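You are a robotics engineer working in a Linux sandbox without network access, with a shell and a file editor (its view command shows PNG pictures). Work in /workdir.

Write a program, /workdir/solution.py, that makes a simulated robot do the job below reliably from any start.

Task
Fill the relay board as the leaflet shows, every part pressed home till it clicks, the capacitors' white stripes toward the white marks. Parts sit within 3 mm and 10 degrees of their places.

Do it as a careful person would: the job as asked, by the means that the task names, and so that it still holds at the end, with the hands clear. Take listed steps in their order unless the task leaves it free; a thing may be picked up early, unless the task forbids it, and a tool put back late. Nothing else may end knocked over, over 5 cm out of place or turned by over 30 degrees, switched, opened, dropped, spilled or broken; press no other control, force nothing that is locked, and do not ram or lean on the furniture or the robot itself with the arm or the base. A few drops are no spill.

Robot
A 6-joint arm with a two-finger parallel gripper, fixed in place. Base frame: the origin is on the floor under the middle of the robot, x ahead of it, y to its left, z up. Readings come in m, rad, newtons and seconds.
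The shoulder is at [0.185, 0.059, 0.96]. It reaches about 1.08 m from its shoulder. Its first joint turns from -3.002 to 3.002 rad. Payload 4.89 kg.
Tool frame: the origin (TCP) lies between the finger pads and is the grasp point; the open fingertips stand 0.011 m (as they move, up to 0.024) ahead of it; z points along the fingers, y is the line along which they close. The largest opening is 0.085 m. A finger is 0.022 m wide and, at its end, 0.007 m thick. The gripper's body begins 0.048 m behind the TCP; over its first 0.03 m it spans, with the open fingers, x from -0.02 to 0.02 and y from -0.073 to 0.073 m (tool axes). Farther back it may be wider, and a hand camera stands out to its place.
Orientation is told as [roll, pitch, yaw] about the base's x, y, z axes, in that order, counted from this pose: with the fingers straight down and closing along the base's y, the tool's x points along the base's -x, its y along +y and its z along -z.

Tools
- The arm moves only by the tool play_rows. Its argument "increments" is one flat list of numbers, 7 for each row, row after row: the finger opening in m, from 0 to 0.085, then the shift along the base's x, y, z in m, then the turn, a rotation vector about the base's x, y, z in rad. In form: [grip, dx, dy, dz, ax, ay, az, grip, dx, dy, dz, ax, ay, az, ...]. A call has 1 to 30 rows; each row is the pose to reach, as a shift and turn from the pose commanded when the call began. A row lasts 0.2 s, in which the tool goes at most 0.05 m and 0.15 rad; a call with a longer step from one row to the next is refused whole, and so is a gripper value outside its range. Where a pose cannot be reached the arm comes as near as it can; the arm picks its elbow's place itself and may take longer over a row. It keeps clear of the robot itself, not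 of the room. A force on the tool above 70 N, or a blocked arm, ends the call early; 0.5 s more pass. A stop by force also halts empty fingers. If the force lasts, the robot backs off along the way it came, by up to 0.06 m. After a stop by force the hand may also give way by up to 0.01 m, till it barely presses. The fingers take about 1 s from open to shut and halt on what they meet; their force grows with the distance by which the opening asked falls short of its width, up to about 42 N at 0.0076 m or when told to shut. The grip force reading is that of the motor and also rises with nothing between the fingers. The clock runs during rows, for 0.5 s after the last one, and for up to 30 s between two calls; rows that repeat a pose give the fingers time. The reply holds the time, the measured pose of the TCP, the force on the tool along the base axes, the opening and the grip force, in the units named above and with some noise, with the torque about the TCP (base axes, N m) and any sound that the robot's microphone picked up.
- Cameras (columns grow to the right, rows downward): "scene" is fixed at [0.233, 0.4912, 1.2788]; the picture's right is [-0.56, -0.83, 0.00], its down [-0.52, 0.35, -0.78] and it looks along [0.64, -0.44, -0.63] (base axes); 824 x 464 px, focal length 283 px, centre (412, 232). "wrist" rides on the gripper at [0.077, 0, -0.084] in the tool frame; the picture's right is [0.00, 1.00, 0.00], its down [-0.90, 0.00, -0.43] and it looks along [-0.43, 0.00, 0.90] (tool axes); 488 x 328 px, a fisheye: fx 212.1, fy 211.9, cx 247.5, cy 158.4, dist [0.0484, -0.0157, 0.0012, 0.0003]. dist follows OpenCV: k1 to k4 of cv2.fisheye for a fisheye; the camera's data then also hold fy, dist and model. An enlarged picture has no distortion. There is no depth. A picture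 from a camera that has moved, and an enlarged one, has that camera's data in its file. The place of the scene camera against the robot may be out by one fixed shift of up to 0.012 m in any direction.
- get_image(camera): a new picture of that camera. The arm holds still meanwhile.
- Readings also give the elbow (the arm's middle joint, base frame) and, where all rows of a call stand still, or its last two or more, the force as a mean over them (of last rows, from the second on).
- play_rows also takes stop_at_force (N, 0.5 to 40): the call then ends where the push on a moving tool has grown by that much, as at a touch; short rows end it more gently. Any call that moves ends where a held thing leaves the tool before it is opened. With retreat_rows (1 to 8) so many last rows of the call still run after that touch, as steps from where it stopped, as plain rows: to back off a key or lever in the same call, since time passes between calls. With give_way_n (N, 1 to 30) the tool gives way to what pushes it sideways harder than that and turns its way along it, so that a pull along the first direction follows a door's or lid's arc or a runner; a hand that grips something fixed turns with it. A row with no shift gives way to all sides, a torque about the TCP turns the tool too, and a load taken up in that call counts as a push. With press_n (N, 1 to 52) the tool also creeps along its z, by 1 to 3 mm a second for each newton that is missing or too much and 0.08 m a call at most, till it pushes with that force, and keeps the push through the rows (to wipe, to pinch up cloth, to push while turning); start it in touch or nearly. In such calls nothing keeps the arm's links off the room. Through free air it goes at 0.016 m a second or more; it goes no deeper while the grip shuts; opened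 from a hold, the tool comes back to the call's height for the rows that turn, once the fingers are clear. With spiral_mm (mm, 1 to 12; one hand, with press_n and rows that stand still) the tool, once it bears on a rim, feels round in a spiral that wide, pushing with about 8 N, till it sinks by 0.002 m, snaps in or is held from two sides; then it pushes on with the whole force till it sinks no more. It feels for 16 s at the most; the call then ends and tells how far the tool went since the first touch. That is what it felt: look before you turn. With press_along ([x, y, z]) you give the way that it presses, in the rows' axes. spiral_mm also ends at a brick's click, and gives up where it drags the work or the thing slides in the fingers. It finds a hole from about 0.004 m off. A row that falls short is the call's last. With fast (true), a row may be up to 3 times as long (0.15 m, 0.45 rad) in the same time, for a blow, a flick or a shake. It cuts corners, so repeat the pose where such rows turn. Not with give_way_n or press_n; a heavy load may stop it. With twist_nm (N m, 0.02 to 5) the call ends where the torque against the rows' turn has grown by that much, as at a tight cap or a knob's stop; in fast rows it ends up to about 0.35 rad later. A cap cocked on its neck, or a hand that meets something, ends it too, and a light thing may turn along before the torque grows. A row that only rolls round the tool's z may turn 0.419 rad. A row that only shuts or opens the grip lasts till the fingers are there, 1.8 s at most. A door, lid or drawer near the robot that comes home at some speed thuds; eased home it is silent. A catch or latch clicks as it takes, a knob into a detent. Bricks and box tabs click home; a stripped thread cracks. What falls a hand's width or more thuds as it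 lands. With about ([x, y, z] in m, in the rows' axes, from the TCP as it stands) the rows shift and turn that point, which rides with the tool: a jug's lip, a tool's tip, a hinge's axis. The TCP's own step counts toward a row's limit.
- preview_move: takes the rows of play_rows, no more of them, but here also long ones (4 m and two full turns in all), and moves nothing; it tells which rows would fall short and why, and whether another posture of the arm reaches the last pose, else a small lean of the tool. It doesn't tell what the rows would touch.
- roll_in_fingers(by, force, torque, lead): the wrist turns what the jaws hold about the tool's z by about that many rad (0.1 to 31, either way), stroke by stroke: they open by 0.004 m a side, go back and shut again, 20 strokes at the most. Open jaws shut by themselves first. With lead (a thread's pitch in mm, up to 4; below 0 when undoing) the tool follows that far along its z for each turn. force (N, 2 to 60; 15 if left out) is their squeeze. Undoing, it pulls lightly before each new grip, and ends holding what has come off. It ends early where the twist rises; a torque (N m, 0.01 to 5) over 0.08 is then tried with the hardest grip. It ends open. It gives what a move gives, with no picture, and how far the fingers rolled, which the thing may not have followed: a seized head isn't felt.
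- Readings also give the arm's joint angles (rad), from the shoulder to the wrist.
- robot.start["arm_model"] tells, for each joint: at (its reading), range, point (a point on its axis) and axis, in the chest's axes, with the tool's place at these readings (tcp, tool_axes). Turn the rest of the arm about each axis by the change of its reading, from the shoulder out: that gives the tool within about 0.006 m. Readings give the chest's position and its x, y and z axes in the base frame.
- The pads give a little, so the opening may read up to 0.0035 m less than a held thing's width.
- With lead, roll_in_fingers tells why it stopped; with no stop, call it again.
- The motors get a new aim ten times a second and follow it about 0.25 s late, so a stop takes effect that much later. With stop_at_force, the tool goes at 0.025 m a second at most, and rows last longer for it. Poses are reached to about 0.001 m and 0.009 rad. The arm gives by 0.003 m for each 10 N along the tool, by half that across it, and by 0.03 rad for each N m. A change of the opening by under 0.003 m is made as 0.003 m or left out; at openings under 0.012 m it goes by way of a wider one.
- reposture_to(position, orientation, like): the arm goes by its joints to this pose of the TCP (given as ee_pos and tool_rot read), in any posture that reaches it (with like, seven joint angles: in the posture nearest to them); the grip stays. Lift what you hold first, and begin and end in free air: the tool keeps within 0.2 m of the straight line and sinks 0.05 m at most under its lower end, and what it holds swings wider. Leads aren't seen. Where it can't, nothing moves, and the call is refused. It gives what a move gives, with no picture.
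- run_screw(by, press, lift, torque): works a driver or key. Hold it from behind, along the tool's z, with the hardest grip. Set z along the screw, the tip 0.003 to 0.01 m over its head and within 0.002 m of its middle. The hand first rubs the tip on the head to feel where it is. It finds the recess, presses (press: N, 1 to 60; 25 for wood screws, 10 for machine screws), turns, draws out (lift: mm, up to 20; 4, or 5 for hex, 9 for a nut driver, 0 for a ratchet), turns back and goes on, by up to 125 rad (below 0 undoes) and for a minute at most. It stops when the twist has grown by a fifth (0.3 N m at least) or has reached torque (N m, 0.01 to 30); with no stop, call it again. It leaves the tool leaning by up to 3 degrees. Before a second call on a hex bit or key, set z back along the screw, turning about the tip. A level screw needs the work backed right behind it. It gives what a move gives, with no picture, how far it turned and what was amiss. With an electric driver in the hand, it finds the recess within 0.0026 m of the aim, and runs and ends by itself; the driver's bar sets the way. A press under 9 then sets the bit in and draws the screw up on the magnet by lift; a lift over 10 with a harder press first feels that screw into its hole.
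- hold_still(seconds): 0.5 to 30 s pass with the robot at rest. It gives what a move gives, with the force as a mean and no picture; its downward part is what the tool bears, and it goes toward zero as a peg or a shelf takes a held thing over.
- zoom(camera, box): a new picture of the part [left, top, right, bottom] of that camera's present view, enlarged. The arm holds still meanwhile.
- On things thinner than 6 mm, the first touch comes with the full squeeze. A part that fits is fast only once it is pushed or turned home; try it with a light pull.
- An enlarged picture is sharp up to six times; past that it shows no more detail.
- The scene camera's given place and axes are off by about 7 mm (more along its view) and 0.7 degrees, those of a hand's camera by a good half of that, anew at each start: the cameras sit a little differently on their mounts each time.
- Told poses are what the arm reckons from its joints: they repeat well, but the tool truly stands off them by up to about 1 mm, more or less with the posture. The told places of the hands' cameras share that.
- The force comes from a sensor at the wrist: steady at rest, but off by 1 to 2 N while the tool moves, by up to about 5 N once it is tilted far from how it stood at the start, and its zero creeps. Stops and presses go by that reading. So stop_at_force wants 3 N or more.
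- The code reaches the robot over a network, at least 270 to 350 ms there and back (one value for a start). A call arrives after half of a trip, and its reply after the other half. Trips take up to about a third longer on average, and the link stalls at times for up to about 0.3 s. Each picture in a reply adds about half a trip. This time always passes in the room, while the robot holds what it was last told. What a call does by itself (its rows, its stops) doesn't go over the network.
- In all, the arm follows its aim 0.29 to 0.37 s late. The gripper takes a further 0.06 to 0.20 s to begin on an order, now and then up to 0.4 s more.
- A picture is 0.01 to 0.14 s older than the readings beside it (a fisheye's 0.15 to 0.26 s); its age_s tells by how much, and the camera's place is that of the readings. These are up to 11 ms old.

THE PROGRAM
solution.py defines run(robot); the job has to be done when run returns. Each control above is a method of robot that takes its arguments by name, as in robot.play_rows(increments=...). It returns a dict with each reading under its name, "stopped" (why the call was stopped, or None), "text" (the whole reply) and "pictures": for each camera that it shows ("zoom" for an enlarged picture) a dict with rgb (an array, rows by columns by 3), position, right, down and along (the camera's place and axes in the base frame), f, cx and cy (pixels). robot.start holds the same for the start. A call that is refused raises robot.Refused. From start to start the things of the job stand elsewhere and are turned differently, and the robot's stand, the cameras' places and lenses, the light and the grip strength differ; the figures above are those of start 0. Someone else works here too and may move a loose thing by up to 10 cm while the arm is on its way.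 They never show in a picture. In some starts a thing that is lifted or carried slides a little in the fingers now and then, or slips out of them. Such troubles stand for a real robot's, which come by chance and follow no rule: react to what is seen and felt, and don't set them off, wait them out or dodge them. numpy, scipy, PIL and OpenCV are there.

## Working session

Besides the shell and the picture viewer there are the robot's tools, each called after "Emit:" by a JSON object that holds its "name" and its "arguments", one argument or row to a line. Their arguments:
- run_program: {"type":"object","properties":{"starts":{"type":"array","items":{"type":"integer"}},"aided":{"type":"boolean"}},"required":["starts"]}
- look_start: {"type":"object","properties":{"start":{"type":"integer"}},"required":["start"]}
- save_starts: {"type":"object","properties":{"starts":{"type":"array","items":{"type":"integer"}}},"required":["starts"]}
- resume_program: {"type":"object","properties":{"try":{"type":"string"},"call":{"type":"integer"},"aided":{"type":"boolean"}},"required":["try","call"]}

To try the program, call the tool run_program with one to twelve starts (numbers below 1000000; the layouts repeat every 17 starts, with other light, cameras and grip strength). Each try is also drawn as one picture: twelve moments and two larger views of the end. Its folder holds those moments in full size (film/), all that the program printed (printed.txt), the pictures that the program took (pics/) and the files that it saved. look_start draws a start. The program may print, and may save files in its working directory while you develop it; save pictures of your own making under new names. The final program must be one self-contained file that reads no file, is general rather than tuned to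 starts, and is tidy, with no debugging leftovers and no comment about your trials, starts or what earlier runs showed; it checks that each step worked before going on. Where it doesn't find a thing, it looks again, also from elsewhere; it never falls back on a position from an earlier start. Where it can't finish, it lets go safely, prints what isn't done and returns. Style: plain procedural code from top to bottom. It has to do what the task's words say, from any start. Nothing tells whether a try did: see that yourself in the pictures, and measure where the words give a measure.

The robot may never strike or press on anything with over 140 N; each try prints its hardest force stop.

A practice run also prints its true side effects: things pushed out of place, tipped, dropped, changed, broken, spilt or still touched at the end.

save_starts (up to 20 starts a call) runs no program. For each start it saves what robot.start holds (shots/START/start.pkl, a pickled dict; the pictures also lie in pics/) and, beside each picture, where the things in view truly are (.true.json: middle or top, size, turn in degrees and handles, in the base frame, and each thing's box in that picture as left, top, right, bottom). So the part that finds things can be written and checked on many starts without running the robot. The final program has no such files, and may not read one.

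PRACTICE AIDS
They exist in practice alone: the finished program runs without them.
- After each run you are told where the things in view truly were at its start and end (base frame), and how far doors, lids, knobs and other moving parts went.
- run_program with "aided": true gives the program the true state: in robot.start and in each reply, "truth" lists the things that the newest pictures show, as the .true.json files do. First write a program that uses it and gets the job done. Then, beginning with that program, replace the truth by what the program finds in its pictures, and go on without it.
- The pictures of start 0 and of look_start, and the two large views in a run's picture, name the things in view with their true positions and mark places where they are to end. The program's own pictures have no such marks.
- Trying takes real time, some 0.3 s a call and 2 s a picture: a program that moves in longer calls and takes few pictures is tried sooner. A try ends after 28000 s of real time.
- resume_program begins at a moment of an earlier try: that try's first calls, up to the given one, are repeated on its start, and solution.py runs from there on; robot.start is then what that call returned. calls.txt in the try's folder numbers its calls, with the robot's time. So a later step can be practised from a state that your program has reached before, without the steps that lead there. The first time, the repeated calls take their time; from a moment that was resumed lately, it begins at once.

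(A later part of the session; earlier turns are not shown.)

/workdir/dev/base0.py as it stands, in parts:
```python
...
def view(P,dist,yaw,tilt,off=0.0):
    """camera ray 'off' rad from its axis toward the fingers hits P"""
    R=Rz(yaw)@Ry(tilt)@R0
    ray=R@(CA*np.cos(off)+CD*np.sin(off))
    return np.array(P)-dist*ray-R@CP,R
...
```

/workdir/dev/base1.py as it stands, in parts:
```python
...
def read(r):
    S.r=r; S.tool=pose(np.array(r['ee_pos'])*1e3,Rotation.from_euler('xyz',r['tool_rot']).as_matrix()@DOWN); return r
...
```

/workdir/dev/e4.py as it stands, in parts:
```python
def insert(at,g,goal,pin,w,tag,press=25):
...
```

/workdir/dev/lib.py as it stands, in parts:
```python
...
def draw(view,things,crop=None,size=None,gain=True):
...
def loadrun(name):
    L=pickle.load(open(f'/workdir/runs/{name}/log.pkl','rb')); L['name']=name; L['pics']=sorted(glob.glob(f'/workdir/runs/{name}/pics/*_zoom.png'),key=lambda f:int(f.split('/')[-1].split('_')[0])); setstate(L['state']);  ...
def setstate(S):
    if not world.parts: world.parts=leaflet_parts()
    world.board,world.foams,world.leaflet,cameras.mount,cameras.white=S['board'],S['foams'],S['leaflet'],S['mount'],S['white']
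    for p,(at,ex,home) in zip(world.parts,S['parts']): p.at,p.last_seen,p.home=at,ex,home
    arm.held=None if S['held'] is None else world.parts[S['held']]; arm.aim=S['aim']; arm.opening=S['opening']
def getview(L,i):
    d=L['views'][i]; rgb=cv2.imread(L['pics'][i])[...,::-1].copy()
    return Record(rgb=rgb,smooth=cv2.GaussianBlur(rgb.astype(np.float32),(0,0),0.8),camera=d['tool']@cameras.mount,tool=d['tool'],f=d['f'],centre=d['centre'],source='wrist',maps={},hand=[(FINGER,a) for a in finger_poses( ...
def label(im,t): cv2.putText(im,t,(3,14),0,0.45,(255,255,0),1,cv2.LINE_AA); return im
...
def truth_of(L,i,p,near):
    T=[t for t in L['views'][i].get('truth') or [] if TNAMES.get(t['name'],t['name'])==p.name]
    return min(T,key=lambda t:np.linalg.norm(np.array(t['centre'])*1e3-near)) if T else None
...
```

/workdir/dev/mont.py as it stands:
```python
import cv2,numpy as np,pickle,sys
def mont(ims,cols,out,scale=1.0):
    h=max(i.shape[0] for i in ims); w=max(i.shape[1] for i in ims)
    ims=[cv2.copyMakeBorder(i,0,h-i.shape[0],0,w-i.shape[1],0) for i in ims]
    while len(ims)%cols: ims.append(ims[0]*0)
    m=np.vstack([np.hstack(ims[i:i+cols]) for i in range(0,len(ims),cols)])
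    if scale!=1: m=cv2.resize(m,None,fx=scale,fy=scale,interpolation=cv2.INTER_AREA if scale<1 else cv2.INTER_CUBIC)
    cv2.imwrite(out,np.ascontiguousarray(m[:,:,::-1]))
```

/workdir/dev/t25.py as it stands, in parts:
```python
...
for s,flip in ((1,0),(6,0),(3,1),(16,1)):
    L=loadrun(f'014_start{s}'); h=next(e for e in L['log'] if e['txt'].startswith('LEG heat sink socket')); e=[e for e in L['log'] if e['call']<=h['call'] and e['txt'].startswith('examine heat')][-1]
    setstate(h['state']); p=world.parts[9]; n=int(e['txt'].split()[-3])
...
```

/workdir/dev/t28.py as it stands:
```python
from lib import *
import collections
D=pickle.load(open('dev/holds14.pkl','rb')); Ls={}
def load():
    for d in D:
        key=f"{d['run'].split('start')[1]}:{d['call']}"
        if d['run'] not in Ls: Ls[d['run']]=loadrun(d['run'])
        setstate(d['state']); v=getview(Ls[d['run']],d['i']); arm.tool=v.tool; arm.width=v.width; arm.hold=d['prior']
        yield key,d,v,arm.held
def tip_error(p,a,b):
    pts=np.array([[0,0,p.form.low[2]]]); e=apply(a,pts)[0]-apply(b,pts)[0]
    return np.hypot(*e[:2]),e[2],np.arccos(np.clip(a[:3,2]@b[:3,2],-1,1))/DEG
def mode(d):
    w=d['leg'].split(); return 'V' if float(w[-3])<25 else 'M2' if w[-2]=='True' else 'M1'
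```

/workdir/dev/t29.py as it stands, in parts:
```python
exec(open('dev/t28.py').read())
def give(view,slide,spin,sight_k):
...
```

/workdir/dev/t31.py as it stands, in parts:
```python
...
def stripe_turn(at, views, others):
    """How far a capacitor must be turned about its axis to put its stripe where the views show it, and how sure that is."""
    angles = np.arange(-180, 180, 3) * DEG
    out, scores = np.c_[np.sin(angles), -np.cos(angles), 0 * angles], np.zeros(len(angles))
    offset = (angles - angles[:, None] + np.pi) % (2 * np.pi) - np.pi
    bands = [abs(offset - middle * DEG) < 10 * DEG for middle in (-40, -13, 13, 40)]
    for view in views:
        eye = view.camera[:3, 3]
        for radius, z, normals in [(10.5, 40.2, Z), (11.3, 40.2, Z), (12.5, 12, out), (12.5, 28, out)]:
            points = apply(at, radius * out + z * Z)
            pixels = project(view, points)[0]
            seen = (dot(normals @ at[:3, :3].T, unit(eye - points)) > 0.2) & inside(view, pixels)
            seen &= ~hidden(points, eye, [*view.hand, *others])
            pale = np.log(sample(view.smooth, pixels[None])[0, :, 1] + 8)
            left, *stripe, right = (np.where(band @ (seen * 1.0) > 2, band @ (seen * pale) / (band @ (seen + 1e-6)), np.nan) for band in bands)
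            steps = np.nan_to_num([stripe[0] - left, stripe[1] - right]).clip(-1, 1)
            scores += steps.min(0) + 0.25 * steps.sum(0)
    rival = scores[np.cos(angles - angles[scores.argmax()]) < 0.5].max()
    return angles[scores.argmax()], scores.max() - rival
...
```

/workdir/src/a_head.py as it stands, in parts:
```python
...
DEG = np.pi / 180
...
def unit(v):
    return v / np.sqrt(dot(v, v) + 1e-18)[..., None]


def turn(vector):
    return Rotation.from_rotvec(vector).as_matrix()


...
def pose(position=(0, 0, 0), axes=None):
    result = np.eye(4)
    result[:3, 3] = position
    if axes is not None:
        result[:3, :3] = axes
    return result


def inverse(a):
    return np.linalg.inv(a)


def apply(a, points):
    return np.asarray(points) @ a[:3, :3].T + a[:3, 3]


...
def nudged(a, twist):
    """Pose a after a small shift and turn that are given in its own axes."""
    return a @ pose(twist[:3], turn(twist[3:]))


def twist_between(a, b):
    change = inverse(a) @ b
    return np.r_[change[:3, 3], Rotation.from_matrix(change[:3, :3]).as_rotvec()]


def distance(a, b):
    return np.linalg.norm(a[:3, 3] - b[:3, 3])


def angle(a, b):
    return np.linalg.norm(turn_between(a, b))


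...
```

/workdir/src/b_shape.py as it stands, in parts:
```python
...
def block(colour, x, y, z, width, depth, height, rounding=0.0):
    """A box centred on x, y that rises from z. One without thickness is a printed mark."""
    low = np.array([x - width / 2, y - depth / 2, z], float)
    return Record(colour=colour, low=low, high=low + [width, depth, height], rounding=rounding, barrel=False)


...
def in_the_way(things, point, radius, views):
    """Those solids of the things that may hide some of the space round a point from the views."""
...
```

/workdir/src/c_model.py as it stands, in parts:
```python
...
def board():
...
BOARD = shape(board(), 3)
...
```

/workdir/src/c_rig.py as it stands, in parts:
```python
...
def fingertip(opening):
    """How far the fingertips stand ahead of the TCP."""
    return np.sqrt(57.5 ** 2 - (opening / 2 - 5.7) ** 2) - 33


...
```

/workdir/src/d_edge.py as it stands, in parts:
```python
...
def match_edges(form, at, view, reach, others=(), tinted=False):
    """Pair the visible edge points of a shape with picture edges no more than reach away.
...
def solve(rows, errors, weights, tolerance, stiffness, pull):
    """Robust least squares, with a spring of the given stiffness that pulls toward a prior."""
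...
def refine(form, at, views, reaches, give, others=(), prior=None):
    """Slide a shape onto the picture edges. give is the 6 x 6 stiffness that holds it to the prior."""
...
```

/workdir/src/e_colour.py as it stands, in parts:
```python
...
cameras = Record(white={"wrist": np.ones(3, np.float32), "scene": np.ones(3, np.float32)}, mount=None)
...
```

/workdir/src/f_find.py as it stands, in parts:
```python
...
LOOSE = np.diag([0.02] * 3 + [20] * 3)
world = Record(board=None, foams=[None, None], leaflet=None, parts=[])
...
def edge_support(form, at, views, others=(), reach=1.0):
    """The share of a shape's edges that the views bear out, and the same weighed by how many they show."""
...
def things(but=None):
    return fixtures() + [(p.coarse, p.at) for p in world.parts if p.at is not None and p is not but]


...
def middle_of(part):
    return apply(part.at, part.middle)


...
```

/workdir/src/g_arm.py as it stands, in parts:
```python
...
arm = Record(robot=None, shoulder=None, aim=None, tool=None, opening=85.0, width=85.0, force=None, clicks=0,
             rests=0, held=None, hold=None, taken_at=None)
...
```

```bash
cd /workdir && export OMP_NUM_THREADS=1 OPENBLAS_NUM_THREADS=1; cat > dev/t32.py <<'E'
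exec(open('dev/t28.py').read())
K=[float(a) for a in sys.argv[1:]]
def give(view,slide,spin,sight_k):
    across = np.outer(arm.hold[1, :3], arm.hold[1, :3])
    sight = unit(apply(inverse(arm.tool @ arm.hold), view.camera[:3, 3]) - arm.held.middle)
    return np.block([[slide * np.eye(3) + 2 * across + sight_k * np.outer(sight, sight), 0 * across], [0 * across, 3e4 * (np.eye(3) - across) + spin * across]])
def fit(view,p):
    prior=arm.tool@arm.hold; pads=(fingertip(arm.width) - 8) * Z
    sup=lambda a: edge_support(p.form,a,[view],reach=0.6)[0]
    f1=refine(p.form,prior,[view],(1,0.6,0.4),give(view,2,4500,5)); s1=sup(f1)
    if s1>0.62: return f1,s1,0
    fits=[]
    for x,z,a in [(0,0,0),(2,2,0),(-2,-2,0),(0,0,5),(0,0,-5),(2,2,5),(-2,-2,-5),(2,2,-5),(-2,-2,5)]:
        at=arm.tool @ pose(pads + x * X+z*Z, turn(Y * a * DEG)) @ pose(-pads) @ arm.hold
        at=refine(p.form,at,[view],(1.9,1.3,0.8,0.5,0.4),give(view,*K[:3]),prior=prior); fits.append((sup(at)-0.004*angle(at,prior)/DEG,at))
    s2,f2=max(fits,key=lambda f:f[0])
    return (f2,s2,1) if s2>s1+K[3] else (f1,s1,0)
rng=np.random.default_rng(0); R=collections.defaultdict(list)
for n,(key,d,v,p) in enumerate(load()):
    if np.linalg.norm(d['d'])>3.4 or 1<d['tilt']<179 or (mode(d)=='M1' and n%2): continue
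    true=refine(p.form,v.tool@arm.hold,[v],(1,0.6,0.4),give(v,2,4500,5)); h=arm.hold
    f,s,sl=fit(v,p); R[mode(d),'still'].append((*tip_error(p,f,true),sl))
    pads=(fingertip(arm.width) - 8) * Z; b=rng.uniform(0,6.3); r=rng.uniform(0.5,4)
    arm.hold=pose(pads+r*(np.cos(b)*X+np.sin(b)*Z),turn(Y*rng.uniform(-6,6)*DEG))@pose(-pads)@h
    f,s,sl=fit(v,p); R[mode(d),'slid'].append((*tip_error(p,f,true),sl))
for k,r in sorted(R.items()):
    r=np.abs(np.array(r)); print(k,len(r),'lat',np.percentile(r[:,0],[50,80,95]),'tilt',np.percentile(r[:,2],[50,80,95]),'loose',r[:,3].mean().round(2))
E
(python3 dev/t32.py 0.1 50 2 0.1 > /tmp/a1 & python3 dev/t32.py 0.05 50 0.2 0.1 > /tmp/a2; wait; python3 dev/t32.py 0.05 200 0 0.06 >/tmp/a3 & python3 dev/t32.py 0.02 15 0.5 0.1 > /tmp/a4; wait); for i in 1 2 3 4; do cat /tmp/a$i; echo; done; python3 -c "
import pickle;m=pickle.load(open('shots/0/start.pkl','rb'))['arm_model'];print([j['range'] for j in m['joints']] if 'joints' in m else str(m)[:900])"
```

```text
('M1', 'slid') 47 lat [0.28 1.66 3.6 ] tilt [0.8  2.58 5.88] loose 0.81
('M1', 'still') 47 lat [0. 0. 0.] tilt [0. 0. 0.] loose 0.04
('M2', 'slid') 25 lat [1.55 3.3  4.83] tilt [1.79 3.97 4.56] loose 0.88
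('M2', 'still') 25 lat [0.   0.   0.65] tilt [0.   0.   4.18] loose 0.08
('V', 'slid') 15 lat [0.86 3.37 5.56] tilt [1.83 4.34 5.96] loose 0.8
('V', 'still') 15 lat [0. 0. 0.] tilt [0. 0. 0.] loose 0.0

('M1', 'slid') 47 lat [0.18 0.97 3.6 ] tilt [0.45 1.39 5.87] loose 0.87
('M1', 'still') 47 lat [0.   0.   0.29] tilt [0.   0.   0.23] loose 0.06
('M2', 'slid') 25 lat [1.11 2.57 4.62] tilt [0.98 3.78 4.79] loose 0.92
('M2', 'still') 25 lat [0.  0.  0.3] tilt [0.   0.   4.71] loose 0.12
('V', 'slid') 15 lat [0.48 1.28 4.77] tilt [0.71 1.77 2.66] loose 0.93
('V', 'still') 15 lat [0. 0. 0.] tilt [0. 0. 0.] loose 0.0

('M1', 'slid') 47 lat [0.13 0.36 1.28] tilt [0.4  0.98 4.07] loose 0.96
('M1', 'still') 47 lat [0.   0.   1.03] tilt [0.   0.   0.82] loose 0.19
('M2', 'slid') 25 lat [0.87 2.17 3.38] tilt [2.18 3.63 4.9 ] loose 0.96
('M2', 'still') 25 lat [0.   0.   1.28] tilt [0.   0.   1.67] loose 0.16
('V', 'slid') 15 lat [0.67 1.23 3.42] tilt [0.56 1.85 2.94] loose 1.0
('V', 'still') 15 lat [0.   0.12 1.22] tilt [0.   0.13 2.39] loose 0.2

('M1', 'slid') 47 lat [0.2  1.56 3.6 ] tilt [0.58 1.87 5.74] loose 0.81
('M1', 'still') 47 lat [0.   0.   0.24] tilt [0.   0.   0.03] loose 0.06
('M2', 'slid') 25 lat [1.25 3.25 3.49] tilt [1.3  3.93 5.2 ] loose 0.88
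('M2', 'still') 25 lat [0.   0.   0.71] tilt [0.   0.   4.62] loose 0.08
('V', 'slid') 15 lat [0.73 2.35 6.44] tilt [0.85 2.42 4.37] loose 0.87
('V', 'still') 15 lat [0. 0. 0.] tilt [0. 0. 0.] loose 0.0

{'at': [-1.13062, 0.01134, 0.0, 1.90642, 1.91812, 1.5708, -1.13045], 'range': [[-2.96706, 2.96706], [-1.65806, 1.95477], [0.0, 0.0], [0.03491, 2.86234], [-1.15192, 4.76475], [-2.96706, 2.96706], [-3.05433, 3.05433]], 'point': [[0.06, 0.0, 0.0], [0.1848, 0.0588, 0.0], [0.1848, 0.0588, 0.0], [0.0684, -0.0014, 0.425], [0.2255, -0.3349, 0.2917], [0.3403, -0.2808, 0.2917], [0.383, -0.3713, 0.1917]], 'axis': [[0.0, 0.0, 1.0], [0.9047, 0.426, 0.0], [0.0, 0.0, 0.0], [0.9047, 0.426, 0.0], [-0.9047, -0.426, 0.0], [-0.426, 0.9047, -0.0003], [0.0001, -0.0003, -1.0]], 'slides': [False, False, False, False, False, False, False], 'tcp': [0.383, -0.3714, 0.0497], 'tool_axes': [[-1.0, 0.0002, -0.0001], [0.0002, 1.0, -0.0003], [0.0001, -0.0003, -1.0]]}
```

```bash
cd /workdir && export OMP_NUM_THREADS=1 OPENBLAS_NUM_THREADS=1
cat > dev/t33.py <<'E'
from lib import *
import collections
R=collections.defaultdict(list)
for s in (0,1,2,3,5,6,9,16):
    L=loadrun(f'014_start{s}')
    for k,e in enumerate(L['log']):
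        w=e['txt'].split()
        if w[0]=='examine' and not (k+1<len(L['log']) and L['log'][k+1]['txt'].startswith('examine')):
            setstate(e['state']); p=next(p for p in world.parts if p.at is not None and np.allclose(p.at,e['at'])); V=[getview(L,i) for i in range(e['nviews']-int(w[-3]),e['nviews'])]
            o=in_the_way(things(but=p),middle_of(p),p.form.radius+10,V); sh=edge_support(p.form,p.at,V,o)[0]; t=truth_of(L,e['nviews']-1,p,middle_of(p))
            err=np.linalg.norm(apply(p.at,p.form.middle)-np.array(t['centre'])*1e3) if t else 99
            R[w[-4]].append((float(w[-2]),sh,float(w[-1])))
            if err>3 or float(w[-2])<0.8 or sh<0.45 or float(w[-1])<0.04 and w[-4]!='capacitor': print(s,e['call'],e['txt'][8:],f'share {sh:.2f} err {err:.1f}',t and t['tilt'])
for k,r in R.items(): print(k,len(r),np.percentile(r,[10,50],axis=0).T.ravel())
E
python3 dev/t33.py
```

```text
0 57 blue relay 2 -0.32 0.00 share 0.05 err 85.5 90
0 264 heat sink 4 0.77 0.67 share 0.51 err 0.6 90
0 494 timer 4 0.78 0.16 share 0.49 err 0.6 90
0 532 timer 4 0.39 0.18 share 0.62 err 0.5 0
0 537 red knob 2 1.73 1.73 share 0.70 err 99.0 None
0 541 red knob 2 1.63 1.63 share 0.64 err 99.0 None
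0 545 red knob 2 1.61 1.61 share 0.61 err 99.0 None
0 549 white knob 2 1.03 1.03 share 0.48 err 99.0 None
0 565 white knob 2 0.91 0.91 share 0.54 err 99.0 None
1 430 timer 4 0.56 0.18 share 0.65 err 0.6 0
1 451 timer 4 0.52 0.17 share 0.62 err 0.6 0
1 458 red knob 2 1.88 1.88 share 0.79 err 99.0 None
1 472 white knob 2 1.21 1.21 share 0.62 err 99.0 None
2 252 blue fuse 2 1.00 0.48 share 0.53 err 5.5 116
2 308 fuse cover 4 0.79 0.79 share 0.46 err 1.1 0
2 631 red knob 2 1.54 1.54 share 0.68 err 99.0 None
2 651 red knob 2 1.81 1.81 share 0.76 err 99.0 None
2 674 white knob 2 1.26 1.26 share 0.60 err 99.0 None
3 397 capacitor 2 -0.36 0.00 share 0.06 err 51.7 90
3 499 timer 4 0.70 0.21 share 0.71 err 0.7 0
3 521 timer 2 0.06 0.05 share 0.28 err 25.6 0
3 525 red knob 2 1.83 1.83 share 0.55 err 99.0 None
3 539 white knob 2 1.04 1.04 share 0.41 err 99.0 None
5 124 yellow fuse 2 1.12 0.32 share 0.39 err 2.5 90
5 130 yellow fuse 2 1.14 0.33 share 0.39 err 2.5 90
5 386 timer 2 0.06 0.04 share 0.40 err 23.6 0
5 417 red knob 2 1.94 1.94 share 0.83 err 99.0 None
5 431 white knob 2 1.21 1.21 share 0.66 err 99.0 None
9 153 green fuse 4 0.48 0.12 share 0.32 err 4.5 100
9 228 fuse cover 4 0.68 0.68 share 0.31 err 3.0 0
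9 234 fuse cover 2 -0.19 -0.19 share 0.08 err 39.1 0
9 244 fuse cover 2 0.95 0.95 share 0.24 err 3.0 0
9 592 timer 4 0.71 0.00 share 0.16 err 29.3 0
9 597 timer 2 -0.00 0.00 share 0.33 err 29.2 0
9 601 red knob 2 1.50 1.50 share 0.65 err 99.0 None
9 616 white knob 2 1.35 1.35 share 0.67 err 99.0 None
9 635 2-way plug 4 0.43 0.13 share 0.29 err 7.6 90
9 659 2-way plug 2 -0.28 0.06 share 0.10 err 96.8 89
9 678 2-way plug 2 -0.26 0.04 share 0.09 err 96.7 90
16 293 fuse cover 2 0.07 0.07 share 0.23 err 274.6 0
16 480 red knob 2 1.90 1.90 share 0.78 err 99.0 None
16 496 white knob 2 1.37 1.37 share 0.56 err 99.0 None
relay 53 [1.06 1.26 0.55 0.65 0.09 0.16]
fuse 55 [1.14 1.43 0.51 0.65 0.37 0.68]
cover 13 [0.19 0.95 0.24 0.53 0.19 0.95]
sink 20 [0.9  1.01 0.51 0.6  0.65 0.9 ]
capacitor 32 [1.1  1.29 0.58 0.67 0.03 0.14]
timer 20 [0.06 0.94 0.32 0.61 0.04 0.12]
knob 18 [1.04 1.52 0.52 0.64 1.04 1.52]
plug 40 [1.07 1.37 0.53 0.68 0.13 0.23]
```

```bash
cd /workdir && export OMP_NUM_THREADS=1 OPENBLAS_NUM_THREADS=1; cat > dev/ve.py <<'E'
# ve.py RUN start:call ... -> the first two views of that examine with the fit
from lib import *
ims=[]
for a in sys.argv[2:]:
    s,c=a.split(':'); L=loadrun(f'{sys.argv[1]}_start{s}'); e=next(e for e in L['log'] if e['call']>=int(c) and e['txt'].startswith('examine')); setstate(e['state'])
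    p=next(p for p in world.parts if p.at is not None and np.allclose(p.at,e['at'])); n=int(e['txt'].split()[-3])
    for i in range(e['nviews']-n,e['nviews'])[:2]: ims.append(label(draw(getview(L,i),[(p.coarse,p.at)],(middle_of(p),p.form.radius+14),300),a+' '+p.name))
mont(ims,4,'/workdir/v/a.png')
E
python3 dev/ve.py 014 9:153 9:244 9:635 2:252 5:124 9:592; python3 - <<'E'
import sys; sys.path.insert(0,'dev')
from lib import *
for r in ['014_start%d'%s for s in (0,1,2,3,5,6,9,16)]+['015_start9']:
    L=loadrun(r); print(r,world.board[:3,3],Rotation.from_matrix(world.board[:3,:3]@turn(90*DEG*Z)).as_rotvec()*1e3)
E
```

```text
014_start0 [650.2   29.92 739.65] [-1.35 -0.16 -0.49]
014_start1 [649.79  29.77 739.46] [-0.45  0.97  1.46]
014_start2 [749.27 -70.22 739.68] [2.22 0.09 1.36]
014_start3 [600.75 -20.03 739.57] [-0.64 -1.4   2.56]
014_start5 [750.24  79.65 740.29] [-1.79 -0.6   0.6 ]
014_start6 [650.31 129.83 739.76] [ 0.5  -0.26 -0.63]
014_start9 [699.28  81.17 739.9 ] [-1.47  5.29  0.07]
014_start16 [649.79 -69.74 740.7 ] [ 0.29  1.05 -1.34]
015_start9 [699.16  81.21 740.03] [-1.79  7.63 -1.19]
```

View /workdir/v/a.png

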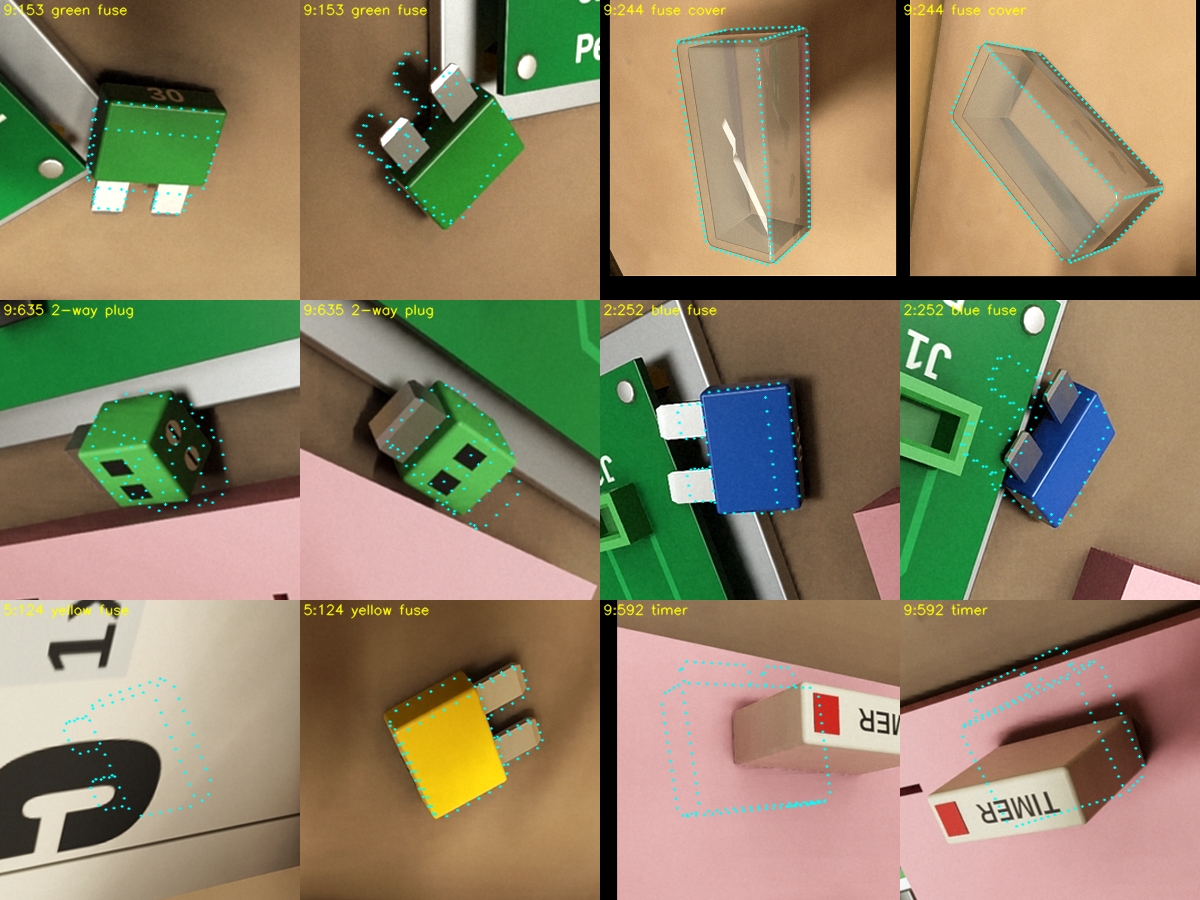

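```bash
cd /workdir && export OMP_NUM_THREADS=1 OPENBLAS_NUM_THREADS=1; cat > dev/t34.py <<'E'
from lib import *
ims=[]
for r in ['014_start9','015_start9','014_start2']:
    L=loadrun(r); V=[getview(L,i) for i in range(10,16)]
    print(r,[round(edge_support(BOARD,world.board,[v],reach=0.7)[0],2) for v in V])
    for v in V:
        f=refine(BOARD,world.board,[v],(1.4,1,0.7),np.diag([.1]*3+[1e3]*3)); print('   ',twist_between(world.board,f)*[1,1,1,1e3,1e3,1e3],round(edge_support(BOARD,f,[v],reach=0.7)[0],2))
    if r=='014_start9': ims=[cv2.resize(draw(v,[(BOARD,world.board)]),(430,430)) for v in V]
mont(ims,3,'v/a.png')
E
python3 dev/t34.py
```

```text
014_start9 [np.float64(0.66), np.float64(0.48), np.float64(0.61), np.float64(0.62), np.float64(0.45), np.float64(0.63)]
    [-0.04 -0.03 -0.08 -0.27  0.71  0.53] 0.67
    [-0.75  0.23  0.74  4.91 -0.93 -0.43] 0.75
    [-0.16  0.1   0.37  3.97 -0.67  1.09] 0.67
    [-0.28 -0.09 -0.2   1.01 -0.27  0.96] 0.72
    [ 0.23  0.22 -0.29 -1.44  1.44 -1.35] 0.65
    [ 0.16  0.3  -0.4   1.68 -1.7  -1.57] 0.7
015_start9 [np.float64(0.65), np.float64(0.33), np.float64(0.57), np.float64(0.64), np.float64(0.4), np.float64(0.63)]
    [-0.02 -0.12 -0.02  0.11  0.26  0.29] 0.67
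    [-0.77  0.48  0.78  9.04 -2.15  0.03] 0.75
    [-0.17  0.15  0.56  4.38 -0.77  0.16] 0.66
    [-0.06 -0.08 -0.23  0.45  0.09  1.4 ] 0.72
    [ 0.48  0.37 -0.38  0.32  2.85  0.16] 0.65
    [ 0.05  0.38 -0.54  4.79  1.19 -0.66] 0.7
014_start2 [np.float64(0.67), np.float64(0.62), np.float64(0.54), np.float64(0.65), np.float64(0.58), np.float64(0.51)]
    [ 0.08  0.02  0.08  1.6   0.11 -0.64] 0.68
    [ 0.35 -0.16 -0.3  -3.45 -0.53 -0.63] 0.75
    [ 0.26  0.14  0.22 -0.43  0.2   0.53] 0.62
    [0.01 0.23 0.12 0.31 0.08 0.44] 0.75
    [-0.15  0.02  0.12 -0.1  -2.9   0.59] 0.68
    [ 0.23 -0.16 -0.49 -3.9  -5.34 -0.79] 0.69
```

```bash
cd /workdir && export OMP_NUM_THREADS=1 OPENBLAS_NUM_THREADS=1; cat > dev/t35.py <<'E'
from lib import *
def calib(views,level,prior):
    give=np.diag([0.03]*3+[level,level,30]+[0.3]*3+[3e4]*3)
    for reach in (3,2,1.4,1,0.7):
        rows, errors, weights = [], [], []
        for view in views:
            view.camera = view.tool @ cameras.mount
            match = match_edges(BOARD, world.board, view, reach)
            if match:
                on_board, in_camera = match.normal @ world.board[:3, :3], match.normal @ view.camera[:3, :3]
                seen = apply(inverse(view.camera), match.world)
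                rows.append(np.c_[on_board, np.cross(match.local, on_board), -in_camera, -np.cross(seen, in_camera)]); errors.append(match.error); weights.append(match.weight)
        step = solve(np.vstack(rows), np.concatenate(errors), np.concatenate(weights), 0.5 * reach, give,
                     np.r_[0,0,0,np.cross(Z,world.board[2,:3]), twist_between(cameras.mount, prior)])
        world.board, cameras.mount = nudged(world.board, step[:6]), nudged(cameras.mount, step[6:])
for s in (0,2,3,9,16):
    L=loadrun(f'014_start{s}'); m0=cameras.mount; b0=world.board
    E=[e for k,e in enumerate(L['log'][:-1]) if e['txt'].startswith('examine') and not L['log'][k+1]['txt'].startswith('examine') and float(e['txt'].split()[-2])>0.6][:16]
    for level,idx in ((30,range(10,16)),(1e8,range(10,16)),(1e8,range(16))):
        cameras.mount=m0; world.board=b0; V=[getview(L,i) for i in idx]; calib(V,level,m0); m=cameras.mount; b=world.board; sh=[];dz=[]
        for e in E:
            setstate(e['state']); cameras.mount=m; p=next(p for p in world.parts if p.at is not None and np.allclose(p.at,e['at'])); W=[getview(L,i) for i in range(e['nviews']-int(e['txt'].split()[-3]),e['nviews'])]
            f=refine(p.form,p.at,W,(2,1.2,0.8,0.5),LOOSE); sh.append(edge_support(p.form,f,W,reach=0.7)[0]); t=truth_of(L,e['nviews']-1,p,middle_of(p))
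            if t: dz.append(apply(f,p.form.middle)-np.array(t['centre'])*1e3)
        print(s,level,len(idx),b[:3,3],twist_between(m0,m)*[1,1,1,1e3,1e3,1e3],'share',np.mean(sh).round(3),'err',np.median(dz,0),np.median(abs(dz-np.median(dz,0)),0))
E
python3 dev/t35.py
```

```text
0 30 6 [650.2   29.92 739.65] [-0.01  0.02  0.01  0.08  0.03 -0.02] share 0.585 err [0.07 0.39 0.42] [0.16 0.21 0.3 ]
0 100000000.0 6 [650.19  29.95 739.66] [ 0.02 -0.05 -0.04 -0.18 -0.08  0.14] share 0.586 err [0.06 0.4  0.41] [0.17 0.2  0.29]
0 100000000.0 16 [650.22  29.94 739.54] [ 0.47 -0.15 -0.14 -0.79 -2.03  0.37] share 0.592 err [0.08 0.41 0.46] [0.16 0.19 0.32]
2 30 6 [749.27 -70.22 739.68] [ 0.01  0.    0.    0.   -0.04 -0.05] share 0.62 err [-0.34 -1.01 -0.05] [0.18 0.13 0.17]
2 100000000.0 6 [749.27 -70.24 739.68] [ 0.1   0.13  0.08  0.49 -0.24 -0.64] share 0.627 err [-0.32 -1.   -0.01] [0.15 0.14 0.16]
2 100000000.0 16 [749.23 -70.24 739.63] [ 0.39  0.26  0.08  0.89 -2.21  2.3 ] share 0.645 err [-0.28 -0.96  0.03] [0.16 0.22 0.12]
3 30 6 [600.75 -20.03 739.57] [-0.    0.   -0.    0.01  0.02 -0.03] share 0.616 err [0.47 0.03 0.36] [0.28 0.2  0.29]
3 100000000.0 6 [600.74 -20.02 739.61] [ 0.08 -0.01 -0.02 -0.02 -0.38  0.25] share 0.621 err [0.49 0.04 0.35] [0.28 0.19 0.28]
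3 100000000.0 16 [600.75 -20.02 739.54] [ 0.08  0.37  0.12  1.45 -0.89  2.4 ] share 0.606 err [0.5  0.01 0.42] [0.32 0.25 0.29]
9 30 6 [699.28  81.17 739.9 ] [ 0.01 -0.02 -0.01 -0.08 -0.04 -0.  ] share 0.569 err [-0.97  1.36 -0.01] [0.71 0.67 0.22]
9 100000000.0 6 [699.27  81.26 739.8 ] [-0.08 -0.8   0.07 -2.9   0.37  0.48] share 0.578 err [-0.95  1.52 -0.21] [0.73 0.66 0.25]
9 100000000.0 16 [699.38  81.25 739.88] [ 0.44 -0.22  0.21 -0.68 -1.36 -1.95] share 0.573 err [-0.95  1.41  0.01] [0.72 0.63 0.21]
16 30 6 [649.79 -69.74 740.7 ] [ 0.02 -0.01 -0.   -0.03 -0.06 -0.  ] share 0.659 err [0.1  0.18 1.32] [0.32 0.27 0.21]
16 100000000.0 6 [649.78 -69.74 740.69] [-0.08  0.02 -0.01  0.02  0.3   0.11] share 0.663 err [0.1  0.17 1.32] [0.34 0.27 0.21]
16 100000000.0 16 [649.82 -69.74 740.67] [ 0.4   0.09 -0.08  0.24 -1.23 -2.19] share 0.655 err [0.13 0.15 1.36] [0.27 0.3  0.19]
```

```bash
cd /workdir && export OMP_NUM_THREADS=1 OPENBLAS_NUM_THREADS=1; cat > dev/t36.py <<'E'
from lib import *
import collections
R=collections.defaultdict(list); H=collections.defaultdict(list)
for s in (0,1,2,3,5,6,9,16):
    L=loadrun(f'014_start{s}')
    for k,e in enumerate(L['log']):
        if e['txt'].startswith('LEG'): name=' '.join(e['txt'].split()[1:-4]); kind=e['txt'].split()[-4]
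        if e['txt'].startswith('host'): H[kind].append(float(e['txt'].split()[1]))
        if e['txt'].startswith('before'):
            setstate(e['state']); p=min((p for p in world.parts if p.name==name and p.at is not None),key=lambda p:distance(p.at,e['at'])); V=[getview(L,e['nviews']-1)]
            o=in_the_way(things(but=p),middle_of(p),p.form.radius+5,V); sh=edge_support(p.form,e['at'],V,o)[0]; t=truth_of(L,e['nviews']-1,p,middle_of(p)); sc=float(e['txt'].split()[2])
            err=np.linalg.norm(apply(e['at'],p.form.middle)-np.array(t['centre'])*1e3) if t else -1
            R[name.split()[-1]].append((sc,sh))
            if err>3 or sc<0.6 or sh<0.42: print(s,e['call'],name,sc,f'share {sh:.2f} err {err:.1f}')
for k,r in R.items(): print(k,len(r),np.percentile(r,[10,50],axis=0).T.ravel())
for k,r in H.items(): print(k,np.percentile(r,[0,2,10,50]))
E
python3 dev/t36.py
```

```text
0 53 blue relay -0.31 share 0.11 err 82.3
0 513 timer 0.52 share 0.66 err 0.7
0 567 white knob 0.49 share 0.60 err -1.0
1 412 timer 0.55 share 0.71 err 0.5
1 433 timer 0.59 share 0.75 err 0.8
2 255 blue fuse 1.06 share 0.54 err 5.5
3 392 capacitor -0.33 share 0.10 err 61.4
3 481 timer 0.44 share 0.62 err 0.7
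3 502 timer 0.46 share 0.63 err 1.1
5 245 heat sink 0.35 share 0.71 err 0.5
9 230 fuse cover -0.47 share 0.05 err 65.7
9 246 fuse cover 1.36 share 0.80 err 3.5
9 264 heat sink 0.58 share 0.68 err 2.6
9 363 heat sink 0.59 share 0.67 err 2.4
relay 49 [1.11 1.24 0.74 0.8 ]
fuse 51 [1.06 1.43 0.74 0.8 ]
cover 11 [0.89 1.13 0.55 0.62]
sink 20 [0.59 0.85 0.66 0.72]
capacitor 31 [1.18 1.32 0.76 0.82]
timer 19 [0.51 0.73 0.63 0.75]
knob 15 [0.73 1.42 0.66 0.71]
plug 37 [1.38 1.58 0.76 0.83]
socket [0.43 0.5  0.53 0.59]
pocket [0.33 0.38 0.55 0.67]
```

```bash
cd /workdir && for s in 0 1 2 3 5 6 9 16; do awk -v s=$s '$2=="LEG"{n=$3" "$4} $2=="pushed"&&$3!="hard"{p=$0} $2=="pushed"&&$3=="hard"&&$NF!=0{print s,n,p}' runs/014_start$s/log.txt; done; grep -h "as much as" -r runs/014_start1/calls.txt | head -2 | cut -c1-400; head -c 600 runs/014_start1/calls.txt; ls runs/014_start1
```

```text
0 fuse cover 252 pushed [0.44 0.19 1.34] [-2.20 -0.20 14.00] 0
1 fuse cover 331 pushed [-0.10 0.11 13.21] [0.10 -1.10 -1.20] 0
2 yellow fuse 180 pushed [0.44 0.01 1.09] [0.70 -0.60 -4.90] 0
2 fuse cover 318 pushed [0.24 0.04 0.94] [-3.30 0.80 12.10] 0
3 blue relay 78 pushed [-0.11 -0.29 4.61] [-1.30 0.80 -4.30] 0
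5 fuse cover 191 pushed [-0.40 -0.02 1.01] [-2.10 -1.10 12.60] 0
5 2-way plug 480 pushed [-0.06 0.51 2.44] [0.60 1.00 -5.80] 0
6 blue relay 96 pushed [0.28 0.12 1.79] [0.60 -1.50 -5.30] 0
9 blue relay 62 pushed [-0.25 0.09 1.01] [2.10 -1.90 -6.80] 0
9 orange relay 124 pushed [0.36 -0.36 3.87] [3.00 -1.50 -3.30] 0
9 fuse cover 254 pushed [-0.09 -0.23 1.22] [-3.70 0.70 11.60] 0
16 blue relay 89 pushed [0.15 0.02 1.09] [1.50 -1.10 -7.00] 0
1 8.3 s play_rows
2 8.7 s zoom
3 12.1 s play_rows
4 12.4 s zoom
5 16.6 s play_rows
6 16.9 s zoom
7 20.3 s play_rows
8 20.6 s zoom
9 24.8 s play_rows
10 25.2 s zoom
11 29.1 s play_rows
12 29.5 s zoom
13 32.9 s play_rows
14 33.2 s zoom
15 37.6 s play_rows
16 38.0 s zoom
17 41.4 s play_rows
18 41.7 s zoom
19 45.5 s play_rows
20 45.9 s zoom
21 54.6 s play_rows
22 55.0 s zoom
23 59.6 s play_rows
24 59.9 s zoom
25 64.9 s play_rows
26 65.2 s zoom
27 69.6 s play_rows
28 69.9 s zoom
29 73.7 s play_rows
30 74.1 s zoom
31 77.7 s play_rows
32 78.0 s zoom
33 112.8 s play_rows
34 113.1 s zoom
35 118.5 s placalls.txt
film
film.png
log.pkl
log.txt
pics
printed.txt
solution.py
```

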